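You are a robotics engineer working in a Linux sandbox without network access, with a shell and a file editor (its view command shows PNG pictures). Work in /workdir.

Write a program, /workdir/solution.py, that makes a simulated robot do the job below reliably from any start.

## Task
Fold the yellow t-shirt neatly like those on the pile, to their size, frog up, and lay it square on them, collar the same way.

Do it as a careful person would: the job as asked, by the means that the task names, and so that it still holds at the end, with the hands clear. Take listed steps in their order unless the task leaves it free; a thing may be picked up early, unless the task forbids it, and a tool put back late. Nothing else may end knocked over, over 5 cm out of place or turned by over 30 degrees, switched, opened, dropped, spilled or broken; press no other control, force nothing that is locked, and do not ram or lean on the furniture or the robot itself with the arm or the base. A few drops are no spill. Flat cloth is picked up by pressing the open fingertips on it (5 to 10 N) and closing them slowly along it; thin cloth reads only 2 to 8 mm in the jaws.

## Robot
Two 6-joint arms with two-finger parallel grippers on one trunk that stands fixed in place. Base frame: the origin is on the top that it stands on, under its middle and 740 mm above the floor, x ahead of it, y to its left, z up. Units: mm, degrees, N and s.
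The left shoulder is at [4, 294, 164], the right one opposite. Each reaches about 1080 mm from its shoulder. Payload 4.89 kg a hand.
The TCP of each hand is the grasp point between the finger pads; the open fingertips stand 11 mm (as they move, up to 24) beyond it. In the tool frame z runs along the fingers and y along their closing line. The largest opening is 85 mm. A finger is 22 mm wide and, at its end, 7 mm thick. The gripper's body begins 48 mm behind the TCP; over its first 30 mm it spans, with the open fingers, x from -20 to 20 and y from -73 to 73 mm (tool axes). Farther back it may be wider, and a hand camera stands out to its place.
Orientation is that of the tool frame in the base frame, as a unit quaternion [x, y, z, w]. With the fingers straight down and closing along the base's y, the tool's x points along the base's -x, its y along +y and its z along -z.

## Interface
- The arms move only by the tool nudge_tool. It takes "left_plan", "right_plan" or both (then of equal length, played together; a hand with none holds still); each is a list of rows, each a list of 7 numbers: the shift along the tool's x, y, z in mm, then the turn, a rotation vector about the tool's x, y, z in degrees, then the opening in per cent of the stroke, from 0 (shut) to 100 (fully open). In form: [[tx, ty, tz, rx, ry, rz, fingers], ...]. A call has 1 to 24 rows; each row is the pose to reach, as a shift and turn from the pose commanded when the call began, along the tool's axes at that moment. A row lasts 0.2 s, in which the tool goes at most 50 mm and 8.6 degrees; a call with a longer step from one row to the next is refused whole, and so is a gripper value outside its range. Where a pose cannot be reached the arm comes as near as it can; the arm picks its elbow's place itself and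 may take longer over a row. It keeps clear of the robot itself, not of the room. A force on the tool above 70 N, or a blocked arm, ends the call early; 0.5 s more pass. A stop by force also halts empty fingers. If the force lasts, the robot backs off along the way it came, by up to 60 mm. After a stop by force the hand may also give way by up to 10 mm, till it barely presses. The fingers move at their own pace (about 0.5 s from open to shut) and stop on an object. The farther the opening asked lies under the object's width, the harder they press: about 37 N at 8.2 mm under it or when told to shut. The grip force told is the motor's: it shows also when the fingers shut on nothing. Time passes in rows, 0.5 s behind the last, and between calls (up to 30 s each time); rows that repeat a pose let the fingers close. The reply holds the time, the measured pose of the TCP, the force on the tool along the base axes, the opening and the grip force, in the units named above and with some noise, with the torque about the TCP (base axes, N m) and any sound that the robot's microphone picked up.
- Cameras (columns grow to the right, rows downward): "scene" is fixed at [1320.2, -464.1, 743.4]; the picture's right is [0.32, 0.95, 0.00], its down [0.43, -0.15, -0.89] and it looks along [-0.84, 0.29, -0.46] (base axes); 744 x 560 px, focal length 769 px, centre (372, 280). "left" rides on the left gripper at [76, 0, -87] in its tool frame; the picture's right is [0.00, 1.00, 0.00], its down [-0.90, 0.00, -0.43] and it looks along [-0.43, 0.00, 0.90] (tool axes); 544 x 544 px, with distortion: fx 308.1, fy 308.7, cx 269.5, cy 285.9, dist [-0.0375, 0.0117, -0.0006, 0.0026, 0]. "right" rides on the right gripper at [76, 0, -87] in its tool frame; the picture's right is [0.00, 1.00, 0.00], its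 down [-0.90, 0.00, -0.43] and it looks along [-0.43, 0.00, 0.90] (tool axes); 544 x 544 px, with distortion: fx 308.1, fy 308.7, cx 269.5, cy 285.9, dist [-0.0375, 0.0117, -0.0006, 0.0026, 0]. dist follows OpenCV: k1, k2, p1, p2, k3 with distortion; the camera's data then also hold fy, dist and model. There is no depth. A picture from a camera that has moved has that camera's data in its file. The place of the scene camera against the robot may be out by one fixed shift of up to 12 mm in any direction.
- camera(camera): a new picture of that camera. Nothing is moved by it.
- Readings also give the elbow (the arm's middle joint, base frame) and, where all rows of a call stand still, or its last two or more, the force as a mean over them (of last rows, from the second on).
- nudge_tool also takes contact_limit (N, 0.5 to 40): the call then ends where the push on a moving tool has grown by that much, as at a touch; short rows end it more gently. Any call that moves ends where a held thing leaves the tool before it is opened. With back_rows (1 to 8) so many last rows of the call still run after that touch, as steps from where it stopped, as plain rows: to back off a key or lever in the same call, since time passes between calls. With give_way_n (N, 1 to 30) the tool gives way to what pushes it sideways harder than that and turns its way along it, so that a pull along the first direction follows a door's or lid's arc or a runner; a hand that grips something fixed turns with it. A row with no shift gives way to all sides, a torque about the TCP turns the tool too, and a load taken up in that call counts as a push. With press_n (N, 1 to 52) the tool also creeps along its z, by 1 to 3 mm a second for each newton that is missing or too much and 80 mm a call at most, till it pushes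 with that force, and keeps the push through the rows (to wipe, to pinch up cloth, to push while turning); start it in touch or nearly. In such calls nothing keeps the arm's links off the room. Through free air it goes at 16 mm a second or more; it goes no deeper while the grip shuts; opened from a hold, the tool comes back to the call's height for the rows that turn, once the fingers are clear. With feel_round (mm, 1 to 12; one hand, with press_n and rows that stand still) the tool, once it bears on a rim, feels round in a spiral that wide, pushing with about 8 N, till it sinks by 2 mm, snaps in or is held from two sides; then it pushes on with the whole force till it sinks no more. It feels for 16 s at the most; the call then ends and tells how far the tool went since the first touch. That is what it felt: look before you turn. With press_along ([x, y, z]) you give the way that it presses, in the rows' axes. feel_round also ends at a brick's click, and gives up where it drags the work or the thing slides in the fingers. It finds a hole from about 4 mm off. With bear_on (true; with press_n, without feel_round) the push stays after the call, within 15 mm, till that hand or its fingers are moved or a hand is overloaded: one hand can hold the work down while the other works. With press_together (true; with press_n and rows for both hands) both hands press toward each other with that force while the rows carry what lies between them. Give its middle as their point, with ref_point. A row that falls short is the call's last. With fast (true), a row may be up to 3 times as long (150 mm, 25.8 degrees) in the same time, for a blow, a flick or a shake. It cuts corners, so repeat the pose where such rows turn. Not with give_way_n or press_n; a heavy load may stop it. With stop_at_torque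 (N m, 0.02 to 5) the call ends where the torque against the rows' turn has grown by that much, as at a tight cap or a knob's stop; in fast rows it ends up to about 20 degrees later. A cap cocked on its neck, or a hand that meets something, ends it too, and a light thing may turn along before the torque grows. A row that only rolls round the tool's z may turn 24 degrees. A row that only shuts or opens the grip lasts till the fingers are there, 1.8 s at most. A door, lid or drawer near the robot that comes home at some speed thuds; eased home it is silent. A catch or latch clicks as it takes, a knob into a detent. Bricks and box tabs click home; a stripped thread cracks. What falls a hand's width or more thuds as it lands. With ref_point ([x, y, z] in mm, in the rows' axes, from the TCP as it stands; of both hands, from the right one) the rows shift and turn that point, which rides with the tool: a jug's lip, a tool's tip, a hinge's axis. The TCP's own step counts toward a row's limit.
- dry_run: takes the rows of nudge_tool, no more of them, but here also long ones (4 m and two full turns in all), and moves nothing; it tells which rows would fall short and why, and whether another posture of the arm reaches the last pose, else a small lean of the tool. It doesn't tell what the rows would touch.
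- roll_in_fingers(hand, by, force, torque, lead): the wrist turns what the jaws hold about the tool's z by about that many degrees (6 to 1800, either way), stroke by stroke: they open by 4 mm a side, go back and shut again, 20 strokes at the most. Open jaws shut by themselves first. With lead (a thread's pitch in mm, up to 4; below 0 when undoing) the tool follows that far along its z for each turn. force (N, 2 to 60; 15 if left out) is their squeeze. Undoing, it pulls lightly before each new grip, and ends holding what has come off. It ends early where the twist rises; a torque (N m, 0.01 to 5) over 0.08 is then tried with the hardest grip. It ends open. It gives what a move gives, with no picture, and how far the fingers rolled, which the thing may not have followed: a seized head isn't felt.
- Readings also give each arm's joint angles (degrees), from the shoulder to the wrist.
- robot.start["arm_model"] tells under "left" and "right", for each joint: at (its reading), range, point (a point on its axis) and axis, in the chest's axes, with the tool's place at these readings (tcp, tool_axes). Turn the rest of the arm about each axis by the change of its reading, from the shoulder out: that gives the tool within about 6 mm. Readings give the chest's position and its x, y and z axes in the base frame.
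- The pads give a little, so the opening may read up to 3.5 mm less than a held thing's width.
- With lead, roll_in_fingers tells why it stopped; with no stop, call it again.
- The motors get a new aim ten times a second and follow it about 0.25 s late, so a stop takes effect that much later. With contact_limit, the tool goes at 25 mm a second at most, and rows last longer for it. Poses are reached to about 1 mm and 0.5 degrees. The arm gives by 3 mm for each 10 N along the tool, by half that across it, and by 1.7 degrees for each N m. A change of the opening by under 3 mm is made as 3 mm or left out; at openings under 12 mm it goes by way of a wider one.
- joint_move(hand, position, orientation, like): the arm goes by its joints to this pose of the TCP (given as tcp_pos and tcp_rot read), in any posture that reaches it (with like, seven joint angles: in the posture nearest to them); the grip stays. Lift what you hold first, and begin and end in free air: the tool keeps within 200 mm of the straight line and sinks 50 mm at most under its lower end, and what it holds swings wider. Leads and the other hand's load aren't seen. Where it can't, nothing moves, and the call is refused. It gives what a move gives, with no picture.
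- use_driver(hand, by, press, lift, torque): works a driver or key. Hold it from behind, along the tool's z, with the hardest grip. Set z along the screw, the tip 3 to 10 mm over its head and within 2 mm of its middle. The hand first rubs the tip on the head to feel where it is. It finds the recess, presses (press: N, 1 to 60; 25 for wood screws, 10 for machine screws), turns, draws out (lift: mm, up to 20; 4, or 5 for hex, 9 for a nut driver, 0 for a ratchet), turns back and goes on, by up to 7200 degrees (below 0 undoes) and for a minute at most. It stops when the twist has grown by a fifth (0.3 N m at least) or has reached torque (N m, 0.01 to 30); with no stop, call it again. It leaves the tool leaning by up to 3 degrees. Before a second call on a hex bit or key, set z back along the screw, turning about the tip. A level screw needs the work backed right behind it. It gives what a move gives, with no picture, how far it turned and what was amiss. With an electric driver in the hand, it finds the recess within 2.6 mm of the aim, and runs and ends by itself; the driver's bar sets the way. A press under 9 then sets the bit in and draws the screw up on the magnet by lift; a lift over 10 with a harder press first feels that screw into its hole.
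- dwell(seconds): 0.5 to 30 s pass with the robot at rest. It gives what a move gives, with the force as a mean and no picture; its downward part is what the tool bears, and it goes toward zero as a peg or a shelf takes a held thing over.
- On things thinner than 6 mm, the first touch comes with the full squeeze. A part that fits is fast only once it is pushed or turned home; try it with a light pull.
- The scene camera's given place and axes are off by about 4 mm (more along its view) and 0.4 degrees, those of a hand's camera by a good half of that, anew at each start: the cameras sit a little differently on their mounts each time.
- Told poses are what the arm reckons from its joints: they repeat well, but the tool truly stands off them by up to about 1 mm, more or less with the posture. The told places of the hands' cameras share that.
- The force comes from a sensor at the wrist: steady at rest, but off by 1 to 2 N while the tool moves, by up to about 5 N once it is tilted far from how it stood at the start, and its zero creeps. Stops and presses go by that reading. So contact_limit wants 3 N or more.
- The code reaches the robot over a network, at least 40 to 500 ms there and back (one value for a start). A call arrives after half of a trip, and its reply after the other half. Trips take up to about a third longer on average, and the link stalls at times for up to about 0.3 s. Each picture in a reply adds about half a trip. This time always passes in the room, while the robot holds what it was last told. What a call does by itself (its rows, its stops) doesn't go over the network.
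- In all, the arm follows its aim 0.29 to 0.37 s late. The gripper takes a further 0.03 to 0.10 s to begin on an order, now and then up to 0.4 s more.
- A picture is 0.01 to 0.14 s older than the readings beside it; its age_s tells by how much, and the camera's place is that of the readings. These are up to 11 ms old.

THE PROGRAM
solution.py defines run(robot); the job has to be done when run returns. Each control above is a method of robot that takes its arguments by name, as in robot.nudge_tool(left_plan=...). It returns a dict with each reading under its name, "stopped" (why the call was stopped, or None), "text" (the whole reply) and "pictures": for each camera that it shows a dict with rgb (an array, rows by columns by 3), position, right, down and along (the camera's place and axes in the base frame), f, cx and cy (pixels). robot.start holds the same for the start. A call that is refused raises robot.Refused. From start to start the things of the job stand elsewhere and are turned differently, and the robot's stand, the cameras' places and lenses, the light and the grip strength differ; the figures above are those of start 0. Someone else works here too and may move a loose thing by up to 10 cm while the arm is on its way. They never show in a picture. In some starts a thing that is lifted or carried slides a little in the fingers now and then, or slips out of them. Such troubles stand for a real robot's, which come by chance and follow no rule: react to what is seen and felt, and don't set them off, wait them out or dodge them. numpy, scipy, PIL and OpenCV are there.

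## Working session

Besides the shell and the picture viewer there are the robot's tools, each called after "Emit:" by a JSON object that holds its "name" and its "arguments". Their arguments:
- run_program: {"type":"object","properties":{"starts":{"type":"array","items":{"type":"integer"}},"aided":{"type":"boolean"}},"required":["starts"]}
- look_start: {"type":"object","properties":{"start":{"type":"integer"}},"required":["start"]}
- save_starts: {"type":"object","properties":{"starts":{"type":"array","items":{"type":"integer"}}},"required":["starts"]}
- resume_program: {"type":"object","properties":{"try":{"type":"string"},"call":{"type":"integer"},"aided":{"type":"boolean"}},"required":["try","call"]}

Start 0 reads:
t: 0.0
left_tcp_pos: [601.1, 35.0, 290.5]
left_tcp_rot: [0.0, 1.0, 0.0, 0.0]
left_force: [0.0, 0.0, 0.0]
left_ft_torque: [0.0, 0.0, 0.0]
left_gripper_width: 85.2
left_finger_force: 0.0
left_joint angles: [23.8, 22.0, 0.0, 71.8, 93.8, 90.0, 23.8]
left_elbow: [203.0, 348.9, 558.1]
right_tcp_pos: [598.9, -434.0, 290.7]
right_tcp_rot: [-0.001, 1.0, 0.0, 0.0]
right_force: [0.0, 0.0, 0.0]
right_ft_torque: [0.0, 0.0, 0.0]
right_gripper_width: 85.2
right_finger_force: 0.1
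right_joint angles: [-15.9, 4.6, 0.0, 93.4, 98.0, 90.0, -16.0]
right_elbow: [95.0, -423.2, 588.1]
chest position: [-0.0, 0.1, 164.0]
chest axes: [[1.0, 0.0, 0.0], [0.0, 1.0, 0.0], [0.0, 0.0, 1.0]]
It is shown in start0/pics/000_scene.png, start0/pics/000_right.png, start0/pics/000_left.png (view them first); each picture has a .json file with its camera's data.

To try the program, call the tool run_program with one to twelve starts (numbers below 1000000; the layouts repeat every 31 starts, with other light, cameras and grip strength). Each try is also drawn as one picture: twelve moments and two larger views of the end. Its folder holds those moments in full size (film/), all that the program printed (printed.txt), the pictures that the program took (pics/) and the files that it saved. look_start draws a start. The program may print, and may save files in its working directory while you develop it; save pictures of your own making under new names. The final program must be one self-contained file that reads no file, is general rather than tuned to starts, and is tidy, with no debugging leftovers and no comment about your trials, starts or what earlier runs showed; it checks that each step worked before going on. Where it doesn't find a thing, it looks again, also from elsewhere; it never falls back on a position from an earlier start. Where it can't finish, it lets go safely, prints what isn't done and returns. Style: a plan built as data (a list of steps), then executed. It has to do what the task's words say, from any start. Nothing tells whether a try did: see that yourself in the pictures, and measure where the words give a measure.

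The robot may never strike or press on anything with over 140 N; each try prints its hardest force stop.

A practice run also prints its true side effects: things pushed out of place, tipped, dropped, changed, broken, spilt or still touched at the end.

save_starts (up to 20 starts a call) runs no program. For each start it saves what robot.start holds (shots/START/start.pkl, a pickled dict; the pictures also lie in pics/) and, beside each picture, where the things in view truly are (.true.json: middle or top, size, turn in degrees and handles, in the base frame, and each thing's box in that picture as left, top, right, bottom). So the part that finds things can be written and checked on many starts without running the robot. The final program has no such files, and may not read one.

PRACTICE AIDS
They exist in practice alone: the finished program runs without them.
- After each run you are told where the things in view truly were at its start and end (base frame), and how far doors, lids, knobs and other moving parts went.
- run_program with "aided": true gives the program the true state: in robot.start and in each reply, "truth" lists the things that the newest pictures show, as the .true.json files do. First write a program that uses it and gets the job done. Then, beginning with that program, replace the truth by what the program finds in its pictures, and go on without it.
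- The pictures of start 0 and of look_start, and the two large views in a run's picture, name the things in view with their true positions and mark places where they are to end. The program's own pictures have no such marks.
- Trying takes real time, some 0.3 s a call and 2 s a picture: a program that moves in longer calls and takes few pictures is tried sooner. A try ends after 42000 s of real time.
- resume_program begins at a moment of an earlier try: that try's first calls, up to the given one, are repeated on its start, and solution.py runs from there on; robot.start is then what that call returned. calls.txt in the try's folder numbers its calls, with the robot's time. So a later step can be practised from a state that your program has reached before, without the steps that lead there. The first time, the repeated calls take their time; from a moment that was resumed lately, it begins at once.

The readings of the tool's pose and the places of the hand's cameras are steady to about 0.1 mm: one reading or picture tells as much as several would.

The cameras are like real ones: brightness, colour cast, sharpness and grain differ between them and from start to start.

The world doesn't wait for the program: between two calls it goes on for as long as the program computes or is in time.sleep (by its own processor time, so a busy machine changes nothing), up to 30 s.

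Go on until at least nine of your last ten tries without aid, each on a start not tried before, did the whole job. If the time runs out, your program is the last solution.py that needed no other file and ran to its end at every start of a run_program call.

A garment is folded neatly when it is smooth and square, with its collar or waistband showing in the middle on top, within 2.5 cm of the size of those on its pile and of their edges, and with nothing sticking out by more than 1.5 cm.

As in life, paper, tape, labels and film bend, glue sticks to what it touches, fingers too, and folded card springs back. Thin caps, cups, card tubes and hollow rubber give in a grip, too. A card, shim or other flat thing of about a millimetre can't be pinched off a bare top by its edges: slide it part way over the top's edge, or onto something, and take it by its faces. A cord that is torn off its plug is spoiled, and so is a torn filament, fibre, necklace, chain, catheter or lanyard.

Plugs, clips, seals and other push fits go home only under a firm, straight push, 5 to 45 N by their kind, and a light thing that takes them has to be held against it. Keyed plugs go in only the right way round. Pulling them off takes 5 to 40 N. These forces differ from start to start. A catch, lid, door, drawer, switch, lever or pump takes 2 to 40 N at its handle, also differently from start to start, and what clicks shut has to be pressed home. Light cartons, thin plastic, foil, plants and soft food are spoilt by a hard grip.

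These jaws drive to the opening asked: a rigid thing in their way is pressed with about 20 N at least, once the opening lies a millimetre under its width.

```bash
cd /workdir; ls -laR . | head -50; cat start0/pics/*.json; nproc; free -g; python3 -c "import cv2, scipy, numpy; print(cv2.__version__, scipy.__version__, numpy.__version__)"; pip list 2>/dev/null
```

```text
.:
total 16
drwxr-xr-x  4 agent agent 4096 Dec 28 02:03 .
drwxr-xr-x 22 root  root  4096 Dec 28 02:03 ..
drwxr-xr-x  2 agent agent 4096 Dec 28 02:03 pics
drwxr-xr-x  3 agent agent 4096 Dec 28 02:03 start0

./pics:
total 8
drwxr-xr-x 2 agent agent 4096 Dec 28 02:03 .
drwxr-xr-x 4 agent agent 4096 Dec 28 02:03 ..

./start0:
total 12
drwxr-xr-x 3 agent agent 4096 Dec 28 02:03 .
drwxr-xr-x 4 agent agent 4096 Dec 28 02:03 ..
drwxr-xr-x 2 agent agent 4096 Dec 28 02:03 pics

./start0/pics:
total 1228
drwxr-xr-x 2 agent agent   4096 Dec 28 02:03 .
drwxr-xr-x 3 agent agent   4096 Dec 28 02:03 ..
-rw-r--r-- 1 agent agent    272 Jan  1  1970 000_left.json
-rw-r--r-- 1 agent agent 304503 Jan  1  1970 000_left.png
-rw-r--r-- 1 agent agent    270 Jan  1  1970 000_right.json
-rw-r--r-- 1 agent agent 409011 Jan  1  1970 000_right.png
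-rw-r--r-- 1 agent agent    196 Jan  1  1970 000_scene.json
-rw-r--r-- 1 agent agent 519792 Jan  1  1970 000_scene.png
{"position": [526.5, 35.6, 377.5], "right": [-0.0011, 1.0, -0.0007], "down": [0.9026, 0.0014, 0.4304], "along": [0.4304, -0.0001, -0.9026], "f": 308.1, "cx": 269.5, "cy": 285.9, "fy": 308.7, "dist": [-0.0375, 0.0117, -0.0006, 0.0026, 0], "model": "radial", "age_s": 0.027}{"position": [522.9, -433.9, 378.5], "right": [-0.0027, 1.0, -0.001], "down": [0.903, 0.0029, 0.4296], "along": [0.4296, 0.0002, -0.903], "f": 308.1, "cx": 269.5, "cy": 285.9, "fy": 308.7, "dist": [-0.0375, 0.0117, -0.0006, 0.0026, 0], "model": "radial", "age_s": 0.031}{"position": [1320.2, -464.1, 743.4], "right": [0.3247, 0.9458, 0.0], "down": [0.4317, -0.1482, -0.8897], "along": [-0.8415, 0.2889, -0.4565], "f": 769.3, "cx": 372.0, "cy": 280.0, "age_s": 0.023}2
               total        used        free      shared  buff/cache   available
Mem:               3           0           3           0           0           3
Swap:              0           0           0
4.12.0 1.16.1 2.3.5
```

View /workdir/start0/pics/000_scene.png

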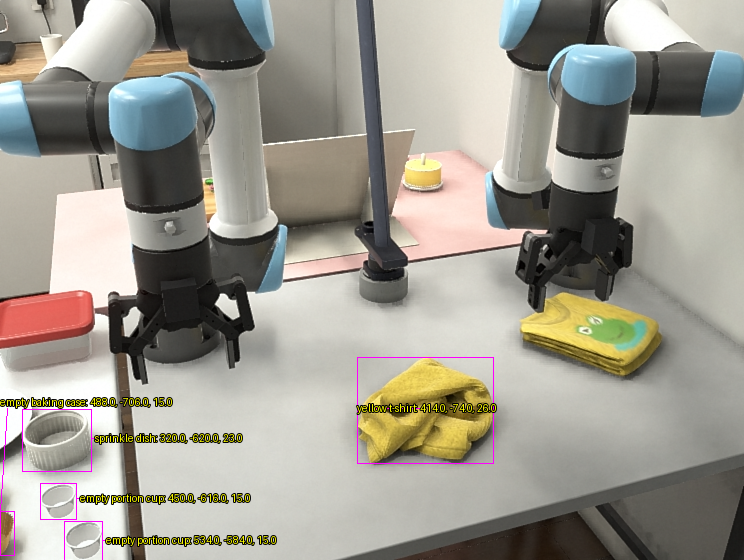

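View /workdir/start0/pics/000_left.png

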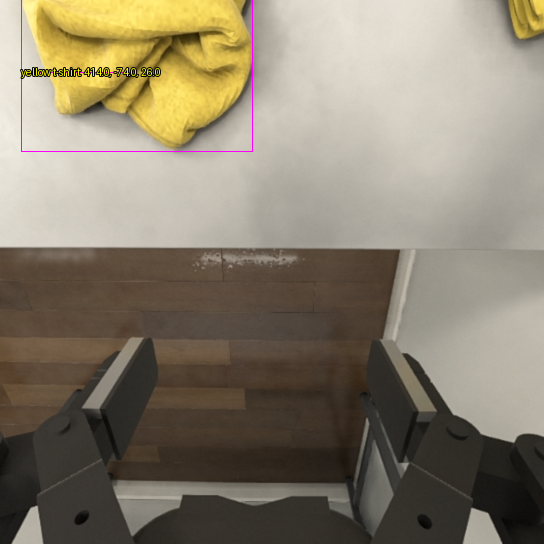

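View /workdir/start0/pics/000_right.png

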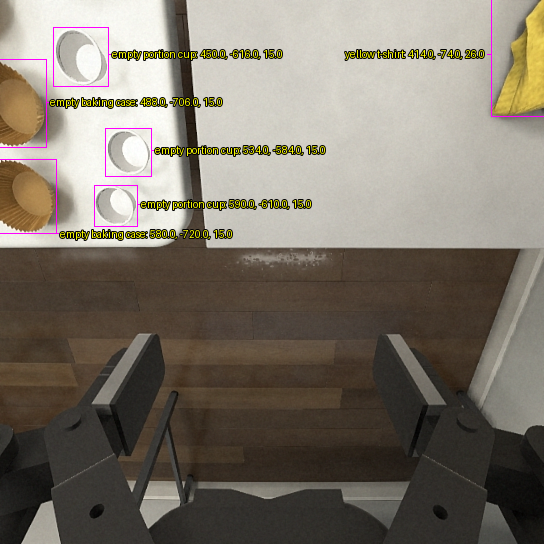

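Emit:
{"name": "save_starts", "arguments": {"starts": [0,1,2,3,4,5,6,7,8,9,10,11,12,13,14,15]}}

```text
shots/0: start.pkl, pics/000_scene.true.json, pics/000_right.true.json, pics/000_left.true.json
shots/1: start.pkl, pics/000_scene.true.json, pics/000_right.true.json, pics/000_left.true.json
shots/2: start.pkl, pics/000_scene.true.json, pics/000_right.true.json, pics/000_left.true.json
shots/3: start.pkl, pics/000_scene.true.json, pics/000_right.true.json, pics/000_left.true.json
shots/4: start.pkl, pics/000_scene.true.json, pics/000_right.true.json, pics/000_left.true.json
shots/5: start.pkl, pics/000_scene.true.json, pics/000_right.true.json, pics/000_left.true.json
shots/6: start.pkl, pics/000_scene.true.json, pics/000_right.true.json, pics/000_left.true.json
shots/7: start.pkl, pics/000_scene.true.json, pics/000_right.true.json, pics/000_left.true.json
shots/8: start.pkl, pics/000_scene.true.json, pics/000_right.true.json, pics/000_left.true.json
shots/9: start.pkl, pics/000_scene.true.json, pics/000_right.true.json, pics/000_left.true.json
shots/10: start.pkl, pics/000_scene.true.json, pics/000_right.true.json, pics/000_left.true.json
shots/11: start.pkl, pics/000_scene.true.json, pics/000_right.true.json, pics/000_left.true.json
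shots/12: start.pkl, pics/000_scene.true.json, pics/000_right.true.json, pics/000_left.true.json
shots/13: start.pkl, pics/000_scene.true.json, pics/000_right.true.json, pics/000_left.true.json
shots/14: start.pkl, pics/000_scene.true.json, pics/000_right.true.json, pics/000_left.true.json
shots/15: start.pkl, pics/000_scene.true.json, pics/000_right.true.json, pics/000_left.true.json
```

Emit:
{"name": "look_start", "arguments": {"start": 1}}

```text
t: 0.0
left_tcp_pos: [424.3, 485.1, 337.5]
left_tcp_rot: [0.0, 1.0, 0.0, 0.0]
left_force: [0.0, 0.0, 0.0]
left_ft_torque: [0.0, 0.0, 0.0]
left_gripper_width: 85.2
left_finger_force: 0.0
left_joint angles: [-31.4, -20.2, 0.0, 107.8, 87.6, 90.0, -31.4]
left_elbow: [-62.1, 337.9, 563.1]
right_tcp_pos: [474.7, -6.7, 340.4]
right_tcp_rot: [0.0, 1.0, 0.0, 0.0]
right_force: [0.0, 0.0, 0.0]
right_ft_torque: [0.0, 0.0, 0.0]
right_gripper_width: 85.2
right_finger_force: 0.0
right_joint angles: [31.7, 10.6, 0.0, 79.4, 89.9, 90.0, 31.6]
right_elbow: [122.9, -372.8, 582.0]
chest position: [-0.1, -0.1, 164.2]
chest axes: [[1.0, -0.0002, 0.0], [0.0002, 1.0, 0.0], [0.0, 0.0, 1.0]]
pictures: runs/002_start1/pics/000_scene.png, runs/002_start1/pics/000_right.png, runs/002_start1/pics/000_left.png
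```

Emit:
{"name": "save_starts", "arguments": {"starts": [16,17,18,19,20,21,22,23,24,25,26,27,28,29,30,31,32]}}

```text
shots/16: start.pkl, pics/000_scene.true.json, pics/000_right.true.json, pics/000_left.true.json
shots/17: start.pkl, pics/000_scene.true.json, pics/000_right.true.json, pics/000_left.true.json
shots/18: start.pkl, pics/000_scene.true.json, pics/000_right.true.json, pics/000_left.true.json
shots/19: start.pkl, pics/000_scene.true.json, pics/000_right.true.json, pics/000_left.true.json
shots/20: start.pkl, pics/000_scene.true.json, pics/000_right.true.json, pics/000_left.true.json
shots/21: start.pkl, pics/000_scene.true.json, pics/000_right.true.json, pics/000_left.true.json
shots/22: start.pkl, pics/000_scene.true.json, pics/000_right.true.json, pics/000_left.true.json
shots/23: start.pkl, pics/000_scene.true.json, pics/000_right.true.json, pics/000_left.true.json
shots/24: start.pkl, pics/000_scene.true.json, pics/000_right.true.json, pics/000_left.true.json
shots/25: start.pkl, pics/000_scene.true.json, pics/000_right.true.json, pics/000_left.true.json
shots/26: start.pkl, pics/000_scene.true.json, pics/000_right.true.json, pics/000_left.true.json
shots/27: start.pkl, pics/000_scene.true.json, pics/000_right.true.json, pics/000_left.true.json
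shots/28: start.pkl, pics/000_scene.true.json, pics/000_right.true.json, pics/000_left.true.json
shots/29: start.pkl, pics/000_scene.true.json, pics/000_right.true.json, pics/000_left.true.json
shots/30: start.pkl, pics/000_scene.true.json, pics/000_right.true.json, pics/000_left.true.json
shots/31: start.pkl, pics/000_scene.true.json, pics/000_right.true.json, pics/000_left.true.json
shots/32: start.pkl, pics/000_scene.true.json, pics/000_right.true.json, pics/000_left.true.json
```

```bash
cd /workdir; ls shots/0 shots/0/pics; cat shots/0/pics/000_scene.true.json; echo; python3 -c "
import pickle
d=pickle.load(open('shots/0/start.pkl','rb'))
for k,v in d.items():
    if k=='pictures':
        for c,p in v.items(): print(c,{a:(b if a!='rgb' else b.shape) for a,b in p.items()})
    else: print(k,repr(v))
"
```

```text
shots/0:
pics
start.pkl

shots/0/pics:
000_left.json
000_left.png
000_left.true.json
000_right.json
000_right.png
000_right.true.json
000_scene.json
000_scene.png
000_scene.true.json
{"time_s": 0.0, "things": [{"name": "yellow t-shirt", "centre": [414.0, -74.0, 26.0], "corners": [[291.0, -18.0, 8.0], [416.0, -189.0, 8.0], [531.0, -73.0, 5.0], [450.0, 20.0, 31.0]], "top_z": 73.0, "own_corners": [[395.0, -73.0, 1.0], [445.0, -117.0, 1.0], [477.0, -145.0, 5.0], [329.0, -24.0, 1.0]], "lies_open": 0.24, "neck": [450.0, -183.0, 1.0], "box": [357, 357, 493, 463]}, {"name": "empty portion cup", "centre": [534.0, -584.0, 15.0], "size": [42.0, 41.0, 30.0], "yaw": 90.0, "tilt": 0, "foot_top_z": [0.0, 30.0], "box": [64, 521, 102, 560]}, {"name": "empty portion cup", "centre": [590.0, -610.0, 15.0], "size": [42.0, 41.0, 30.0], "yaw": 90.0, "tilt": 0, "foot_top_z": [0.0, 30.0]}, {"name": "empty portion cup", "centre": [450.0, -616.0, 15.0], "size": [42.0, 41.0, 30.0],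 "yaw": 90.0, "tilt": 0, "foot_top_z": [0.0, 30.0], "box": [40, 483, 76, 519]}, {"name": "empty baking case", "centre": [580.0, -720.0, 15.0], "size": [77.0, 75.0, 29.0], "yaw": 90.0, "tilt": 0, "foot_top_z": [0.0, 29.0]}, {"name": "empty baking case", "centre": [488.0, -706.0, 15.0], "size": [77.0, 75.0, 29.0], "yaw": 90.0, "tilt": 0, "foot_top_z": [0.0, 29.0], "box": [0, 511, 14, 555]}, {"name": "sprinkle dish", "centre": [320.0, -620.0, 23.0], "size": [90.0, 88.0, 46.0], "yaw": 90.0, "tilt": 0, "foot_top_z": [0.0, 46.0], "box": [22, 409, 91, 471]}]}
stopped None
text 't: 0.0\nleft_tcp_pos: [601.1, 35.0, 290.5]\nleft_tcp_rot: [0.0, 1.0, 0.0, 0.0]\nleft_force: [0.0, 0.0, 0.0]\nleft_ft_torque: [0.0, 0.0, 0.0]\nleft_gripper_width: 85.2\nleft_finger_force: 0.0\nleft_joint angles: [23.8, 22.0, 0.0, 71.8, 93.8, 90.0, 23.8]\nleft_elbow: [203.0, 348.9, 558.1]\nright_tcp_pos: [598.9, -434.0, 290.7]\nright_tcp_rot: [-0.001, 1.0, 0.0, 0.0]\nright_force: [0.0, 0.0, 0.0]\nright_ft_torque: [0.0, 0.0, 0.0]\nright_gripper_width: 85.2\nright_finger_force: 0.1\nright_joint angles: [-15.9, 4.6, 0.0, 93.4, 98.0, 90.0, -16.0]\nright_elbow: [95.0, -423.2, 588.1]\nchest position: [-0.0, 0.1, 164.0]\nchest axes: [[1.0, 0.0, 0.0], [0.0, 1.0, 0.0], [0.0, 0.0, 1.0]]'
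t 0.0
left_tcp_pos [601.1, 35.0, 290.5]
left_tcp_rot [0.0, 1.0, 0.0, 0.0]
left_force [0.0, 0.0, 0.0]
left_ft_torque [0.0, 0.0, 0.0]
left_gripper_width 85.2
left_finger_force 0.0
left_joint angles [23.8, 22.0, 0.0, 71.8, 93.8, 90.0, 23.8]
left_elbow [203.0, 348.9, 558.1]
right_tcp_pos [598.9, -434.0, 290.7]
right_tcp_rot [-0.001, 1.0, 0.0, 0.0]
right_force [0.0, 0.0, 0.0]
right_ft_torque [0.0, 0.0, 0.0]
right_gripper_width 85.2
right_finger_force 0.1
right_joint angles [-15.9, 4.6, 0.0, 93.4, 98.0, 90.0, -16.0]
right_elbow [95.0, -423.2, 588.1]
chest position [-0.0, 0.1, 164.0]
chest axes [[1.0, 0.0, 0.0], [0.0, 1.0, 0.0], [0.0, 0.0, 1.0]]
scene {'position': array([1320.2, -464.1,  743.4]), 'right': array([0.3247, 0.9458, 0.    ]), 'down': array([ 0.4317, -0.1482, -0.8897]), 'along': array([-0.8415,  0.2889, -0.4565]), 'f': 769.3, 'cx': 372.0, 'cy': 280.0, 'age_s': 0.023, 'rgb': (560, 744, 3)}
right {'position': array([ 522.9, -433.9,  378.5]), 'right': array([-0.0027,  1.    , -0.001 ]), 'down': array([0.903 , 0.0029, 0.4296]), 'along': array([ 4.296e-01,  2.000e-04, -9.030e-01]), 'f': 308.1, 'cx': 269.5, 'cy': 285.9, 'fy': 308.7, 'dist': array([-0.0375,  0.0117, -0.0006,  0.0026,  0.    ]), 'model': 'radial', 'age_s': 0.031, 'rgb': (544, 544, 3)}
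left {'position': array([526.5,  35.6, 377.5]), 'right': array([-1.1e-03,  1.0e+00, -7.0e-04]), 'down': array([0.9026, 0.0014, 0.4304]), 'along': array([ 4.304e-01, -1.000e-04, -9.026e-01]), 'f': 308.1, 'cx': 269.5, 'cy': 285.9, 'fy': 308.7, 'dist': array([-0.0375,  0.0117, -0.0006,  0.0026,  0.    ]), 'model': 'radial', 'age_s': 0.027, 'rgb': (544, 544, 3)}
arm_model {'left': {'at': [23.77, 21.97, 0.0, 71.77, 93.76, 89.99, 23.76], 'range': [[-170.0, 170.0], [-95.0, 112.0], [0.0, 0.0], [2.0, 164.0], [-66.0, 273.0], [-170.0, 170.0], [-175.0, 175.0]], 'point': [[60.0, 420.0, 0.0], [4.4, 293.7, 0.0], [4.4, 293.7, 0.0], [202.7, 349.5, 394.2], [560.7, 191.8, 368.6], [509.5, 75.6, 368.6], [601.0, 35.2, 268.6]], 'axis': [[0.0, 0.0, -1.0], [0.4031, 0.9152, 0.0], [0.0, 0.0, 0.0], [0.4031, 0.9152, 0.0], [-0.4031, -0.9152, 0.0], [0.9152, -0.4031, 0.0003], [-0.0002, 0.0003, 1.0]], 'slides': [False, False, False, False, False, False, False], 'tcp': [601.1, 35.2, 126.6], 'tool_axes': [[-1.0, 0.0003, -0.0002], [0.0003, 1.0, -0.0003], [0.0002, -0.0003, -1.0]]}, 'right': {'at': [-15.87, 4.61, 0.0, 93.45, 98.04, 90.04, -15.95], 'range': [[-170.0, 170.0], [-95.0, 112.0], [0.0, 0.0], [2.0, 164.0], [-66.0, 273.0], [-170.0, 170.0], [-175.0, 175.0]], 'point': [[60.0, -420.0, 0.0], [97.7, -287.3, 0.0], [97.7, -287.3, 0.0], [94.8, -422.6, 423.7], [468.1, -528.7, 368.7], [502.8, -406.6, 368.7], [599.0, -434.0, 268.7]], 'axis': [[0.0, 0.0, 1.0], [0.2734, 0.9619, 0.0], [0.0, 0.0, 0.0], [0.2734, 0.9619, 0.0], [-0.2734, -0.9619, 0.0], [-0.9619, 0.2734, 0.0004], [-0.0005, -0.0005, -1.0]], 'slides': [False, False, False, False, False, False, False], 'tcp': [598.9, -434.0, 126.6], 'tool_axes': [[-1.0, -0.0015, 0.0005], [-0.0015, 1.0, -0.0005], [-0.0005, -0.0005, -1.0]]}}
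```

```bash
cd /workdir; mkdir -p view; cat > montage.py <<'E'
import sys,cv2,numpy as np
def montage(files,out,cols=4,w=496,labels=None):
    ims=[]
    for i,f in enumerate(files):
        im=cv2.imread(f) if isinstance(f,str) else f
        im=cv2.resize(im,(w,int(im.shape[0]*w/im.shape[1])),interpolation=cv2.INTER_AREA)
        l=labels[i] if labels else (f[-28:] if isinstance(f,str) else str(i))
        cv2.putText(im,l,(4,14),0,0.45,(0,0,255),1)
        ims.append(im)
    h=max(i.shape[0] for i in ims)
    ims=[np.pad(i,((0,h-i.shape[0]),(0,0),(0,0))) for i in ims]
    while len(ims)%cols: ims.append(np.zeros_like(ims[0]))
    cv2.imwrite(out,np.vstack([np.hstack(ims[i:i+cols]) for i in range(0,len(ims),cols)]))
if __name__=='__main__':
    montage(sys.argv[4:],sys.argv[1],int(sys.argv[2]),int(sys.argv[3]))
E
python3 montage.py view/a.png 4 496 $(for i in $(seq 0 15); do echo shots/$i/pics/000_scene.png; done)
python3 montage.py view/b.png 4 496 $(for i in $(seq 16 31); do echo shots/$i/pics/000_scene.png; done)
python3 - <<'E'
import json,pickle,numpy as np
for i in range(33):
    t=json.load(open(f'shots/{i}/pics/000_scene.true.json'))
    d=pickle.load(open(f'shots/{i}/start.pkl','rb'))
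    s=[x for x in t['things'] if 'shirt' in x['name']]
    print(i,[(x['name'],x['centre'],x.get('top_z'),x.get('lies_open')) for x in s],d['left_tcp_pos'],d['right_tcp_pos'],d['pictures']['scene']['position'],d['pictures']['scene']['f'],d['arm_model']['left']['point'][0],d['chest position'])
E
```

```text
0 [('yellow t-shirt', [414.0, -74.0, 26.0], 73.0, 0.24)] [601.1, 35.0, 290.5] [598.9, -434.0, 290.7] [1320.2 -464.1  743.4] 769.3 [60.0, 420.0, 0.0] [-0.0, 0.1, 164.0]
1 [('yellow t-shirt', [229.0, 79.0, 26.0], 73.0, 0.24)] [424.3, 485.1, 337.5] [474.7, -6.7, 340.4] [758.2 509.9 753.1] 769.3 [60.0, 420.0, 0.0] [-0.1, -0.1, 164.2]
2 [('yellow t-shirt', [210.0, 71.0, 26.0], 73.0, 0.24)] [531.4, 463.0, 362.6] [559.8, -39.0, 276.3] [ 205.  -269.8  862.7] 676.7 [60.0, 420.0, 0.0] [-0.0, 0.0, 163.8]
3 [('yellow t-shirt', [345.0, -120.0, 26.0], 73.0, 0.24), ('folded yellow t-shirt', [342.0, 301.0, 31.0], None, None), ('folded yellow t-shirt', [348.0, 306.0, 10.0], None, None)] [556.5, 67.9, 317.3] [470.1, -305.1, 342.5] [ 953.4 -105.   624.2] 769.3 [60.0, 420.0, 0.0] [0.0, 0.1, 164.0]
4 [('yellow t-shirt', [410.0, -81.0, 26.0], 73.0, 0.24), ('folded yellow t-shirt', [309.0, 293.0, 31.0], None, None), ('folded yellow t-shirt', [313.0, 299.0, 10.0], None, None)] [463.9, 100.5, 359.7] [492.9, -344.8, 354.3] [892.7   4.2 674.8] 746.9 [60.0, 420.0, 0.0] [0.3, -0.2, 164.2]
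5 [('yellow t-shirt', [263.0, -110.0, 26.0], 73.0, 0.24), ('folded yellow t-shirt', [372.0, 277.0, 31.0], None, None), ('folded yellow t-shirt', [374.0, 290.0, 10.0], None, None)] [474.9, 11.6, 297.0] [555.8, -434.1, 357.1] [ 966.7 -301.8  655.3] 769.3 [60.0, 420.0, 0.0] [0.1, 0.3, 163.9]
6 [('yellow t-shirt', [366.0, -32.0, 26.0], 73.0, 0.24)] [554.0, 86.7, 334.8] [519.1, -480.5, 345.8] [828.1 -49.1 837.9] 702.1 [60.0, 420.0, 0.0] [-0.1, -0.2, 164.0]
7 [('yellow t-shirt', [281.0, -149.0, 26.0], 73.0, 0.24), ('folded yellow t-shirt', [212.0, 213.0, 31.0], None, None), ('folded yellow t-shirt', [218.0, 215.0, 10.0], None, None)] [474.0, -5.6, 294.8] [518.8, -556.1, 361.6] [ 958.3 -227.2  686.2] 644.6 [60.0, 420.0, 0.0] [-0.0, 0.0, 164.0]
8 [('yellow t-shirt', [418.0, -143.0, 26.0], 73.0, 0.24), ('folded yellow t-shirt', [374.0, 317.0, 31.0], None, None)] [560.0, 34.0, 316.8] [568.9, -378.7, 313.0] [ 909.1 -250.7  705.3] 769.3 [60.0, 420.0, 0.0] [-0.0, 0.0, 163.9]
9 [('yellow t-shirt', [369.0, -109.0, 26.0], 73.0, 0.24), ('folded yellow t-shirt', [462.0, 187.0, 31.0], None, None), ('folded yellow t-shirt', [463.0, 197.0, 10.0], None, None)] [552.5, 96.1, 304.6] [609.3, -414.6, 332.9] [997.6  54.5 665.5] 723.2 [60.0, 420.0, 0.0] [-0.2, -0.0, 163.9]
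10 [('yellow t-shirt', [388.0, -61.0, 26.0], 73.0, 0.24), ('folded yellow t-shirt', [424.0, 325.0, 31.0], None, None), ('folded yellow t-shirt', [422.0, 330.0, 10.0], None, None)] [557.4, 62.3, 287.4] [533.2, -451.3, 337.9] [ 852.6 -598.1  638.3] 769.3 [60.0, 420.0, 0.0] [0.0, -0.0, 164.0]
11 [('yellow t-shirt', [311.0, -60.0, 26.0], 73.0, 0.24), ('folded yellow t-shirt', [403.0, 326.0, 31.0], None, None), ('folded yellow t-shirt', [401.0, 329.0, 10.0], None, None)] [546.8, 124.5, 256.8] [571.7, -489.1, 302.3] [1279.7  149.8  839.7] 769.3 [60.0, 420.0, 0.0] [0.2, -0.1, 164.0]
12 [('yellow t-shirt', [249.0, 74.0, 26.0], 73.0, 0.24), ('folded yellow t-shirt', [313.0, -224.0, 31.0], None, None), ('folded yellow t-shirt', [315.0, -233.0, 10.0], None, None)] [554.2, 527.8, 340.9] [473.3, 39.4, 307.0] [924.  532.5 669.1] 769.3 [60.0, 420.0, 0.0] [0.1, 0.2, 164.1]
13 [('yellow t-shirt', [368.0, -141.0, 26.0], 73.0, 0.24), ('folded yellow t-shirt', [428.0, 215.0, 31.0], None, None), ('folded yellow t-shirt', [426.0, 226.0, 10.0], None, None)] [557.8, 53.7, 292.4] [599.9, -433.8, 316.3] [1040.5  -43.1  590.1] 711.6 [60.0, 420.0, 0.0] [-0.1, 0.0, 164.1]
14 [('yellow t-shirt', [295.0, -72.0, 26.0], 73.0, 0.24), ('folded yellow t-shirt', [403.0, 187.0, 31.0], None, None), ('folded yellow t-shirt', [405.0, 201.0, 10.0], None, None)] [556.4, 70.5, 307.5] [461.8, -392.3, 355.6] [846.  -51.2 771.8] 769.3 [60.0, 420.0, 0.0] [0.1, 0.1, 164.1]
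15 [('yellow t-shirt', [246.0, 119.0, 26.0], 73.0, 0.24), ('folded yellow t-shirt', [285.0, -206.0, 31.0], None, None)] [504.2, 466.7, 294.3] [560.6, -20.4, 325.2] [753.5 582.7 776.3] 682.0 [60.0, 420.0, 0.0] [0.0, 0.1, 164.1]
16 [('yellow t-shirt', [223.0, 47.0, 26.0], 73.0, 0.24), ('folded yellow t-shirt', [216.0, -214.0, 31.0], None, None), ('folded yellow t-shirt', [210.0, -216.0, 10.0], None, None)] [462.1, 569.5, 289.8] [388.2, 21.9, 342.9] [   7.9 -154.5  841.6] 555.3 [60.0, 420.0, 0.0] [-0.1, 0.1, 163.8]
17 [('yellow t-shirt', [226.0, 77.0, 26.0], 73.0, 0.24)] [465.6, 392.2, 309.1] [561.1, -11.0, 320.1] [868.   54.8 729.1] 769.3 [60.0, 420.0, 0.0] [0.2, 0.1, 164.1]
18 [('yellow t-shirt', [405.0, -146.0, 26.0], 73.0, 0.24), ('folded yellow t-shirt', [415.0, 320.0, 31.0], None, None), ('folded yellow t-shirt', [413.0, 322.0, 10.0], None, None)] [584.2, 127.8, 297.2] [580.7, -530.6, 320.6] [ 930.4 -253.2  827.5] 570.0 [60.0, 420.0, 0.0] [-0.0, -0.0, 164.0]
19 [('yellow t-shirt', [416.0, -54.0, 26.0], 73.0, 0.24), ('folded yellow t-shirt', [380.0, 233.0, 31.0], None, None), ('folded yellow t-shirt', [385.0, 237.0, 10.0], None, None)] [560.2, 25.7, 313.7] [567.6, -551.7, 281.2] [1011.    -5.9  589.9] 679.1 [60.0, 420.0, 0.0] [0.1, -0.1, 164.0]
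20 [('yellow t-shirt', [231.0, -95.0, 26.0], 73.0, 0.24), ('folded yellow t-shirt', [268.0, 255.0, 31.0], None, None)] [387.6, -19.6, 354.8] [608.3, -512.2, 272.3] [ 921.5 -463.6  749.4] 680.9 [60.0, 420.0, 0.0] [0.1, -0.0, 164.1]
21 [('yellow t-shirt', [293.0, 128.0, 26.0], 73.0, 0.24)] [511.9, 499.1, 328.9] [473.7, 26.4, 276.3] [1156.2  537.9  884.3] 769.3 [60.0, 420.0, 0.0] [-0.2, -0.1, 164.0]
22 [('yellow t-shirt', [245.0, 144.0, 26.0], 73.0, 0.24)] [545.6, 497.9, 364.1] [473.9, 26.0, 318.8] [1025.   796.7  943.7] 769.3 [60.0, 420.0, 0.0] [0.0, -0.0, 164.0]
23 [('yellow t-shirt', [414.0, -135.0, 26.0], 73.0, 0.24), ('folded yellow t-shirt', [294.0, 189.0, 31.0], None, None), ('folded yellow t-shirt', [292.0, 195.0, 10.0], None, None)] [474.3, 20.2, 275.7] [501.5, -348.1, 353.0] [127.2 297.5 755.4] 769.3 [60.0, 420.0, 0.0] [0.1, 0.1, 164.0]
24 [('yellow t-shirt', [213.0, 144.0, 26.0], 73.0, 0.24)] [482.4, 460.1, 358.1] [560.4, -33.0, 314.7] [973.5 264.1 650.2] 673.3 [60.0, 420.0, 0.0] [-0.2, -0.1, 164.0]
25 [('yellow t-shirt', [376.0, -158.0, 26.0], 73.0, 0.24), ('folded yellow t-shirt', [398.0, 250.0, 31.0], None, None), ('folded yellow t-shirt', [401.0, 263.0, 10.0], None, None)] [547.0, 124.2, 321.6] [454.1, -329.9, 339.3] [ 819.5 -457.1  682.9] 769.3 [60.0, 420.0, 0.0] [0.1, -0.2, 163.9]
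26 [('yellow t-shirt', [288.0, -64.0, 26.0], 73.0, 0.24), ('folded yellow t-shirt', [330.0, 169.0, 31.0], None, None), ('folded yellow t-shirt', [328.0, 178.0, 10.0], None, None)] [474.7, -8.8, 257.6] [468.3, -377.0, 333.3] [ 853.5 -414.1  589.3] 769.3 [60.0, 420.0, 0.0] [0.1, -0.0, 164.0]
27 [('yellow t-shirt', [417.0, -71.0, 26.0], 73.0, 0.24), ('folded yellow t-shirt', [417.0, 209.0, 31.0], None, None), ('folded yellow t-shirt', [421.0, 219.0, 10.0], None, None)] [559.5, 42.3, 274.1] [566.0, -425.4, 332.5] [1026.3 -351.   565.1] 754.2 [60.0, 420.0, 0.0] [-0.0, 0.0, 164.0]
28 [('yellow t-shirt', [441.0, -152.0, 26.0], 73.0, 0.24), ('folded yellow t-shirt', [435.0, 227.0, 31.0], None, None), ('folded yellow t-shirt', [440.0, 234.0, 10.0], None, None)] [558.9, 51.1, 289.3] [541.9, -328.0, 313.9] [287.6 325.7 750.9] 769.3 [60.0, 420.0, 0.0] [0.0, -0.1, 163.9]
29 [('yellow t-shirt', [239.0, 140.0, 26.0], 73.0, 0.23), ('folded yellow t-shirt', [281.0, -239.0, 31.0], None, None), ('folded yellow t-shirt', [279.0, -251.0, 10.0], None, None)] [475.4, 416.7, 285.9] [474.6, 18.3, 280.9] [784.6 141.3 750.5] 769.3 [60.0, 420.0, 0.0] [0.1, -0.3, 163.9]
30 [('yellow t-shirt', [231.0, 51.0, 26.0], 73.0, 0.24)] [450.4, 408.1, 309.8] [386.8, 32.7, 355.6] [754.4 408.3 709.5] 769.3 [60.0, 420.0, 0.0] [0.1, -0.0, 163.9]
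31 [('yellow t-shirt', [414.0, -74.0, 26.0], 73.0, 0.24), ('folded yellow t-shirt', [299.0, 287.0, 31.0], None, None), ('folded yellow t-shirt', [297.0, 298.0, 10.0], None, None)] [556.7, 69.6, 279.8] [563.5, -412.1, 288.5] [999.6 -51.2 591.8] 710.2 [60.0, 420.0, 0.0] [0.0, 0.0, 164.0]
32 [('yellow t-shirt', [229.0, 80.0, 26.0], 73.0, 0.24), ('folded yellow t-shirt', [160.0, -185.0, 31.0], None, None)] [557.5, 574.9, 301.7] [472.9, -43.5, 301.6] [826.2 708.2 702.3] 707.0 [60.0, 420.0, 0.0] [-0.0, 0.0, 164.0]
```

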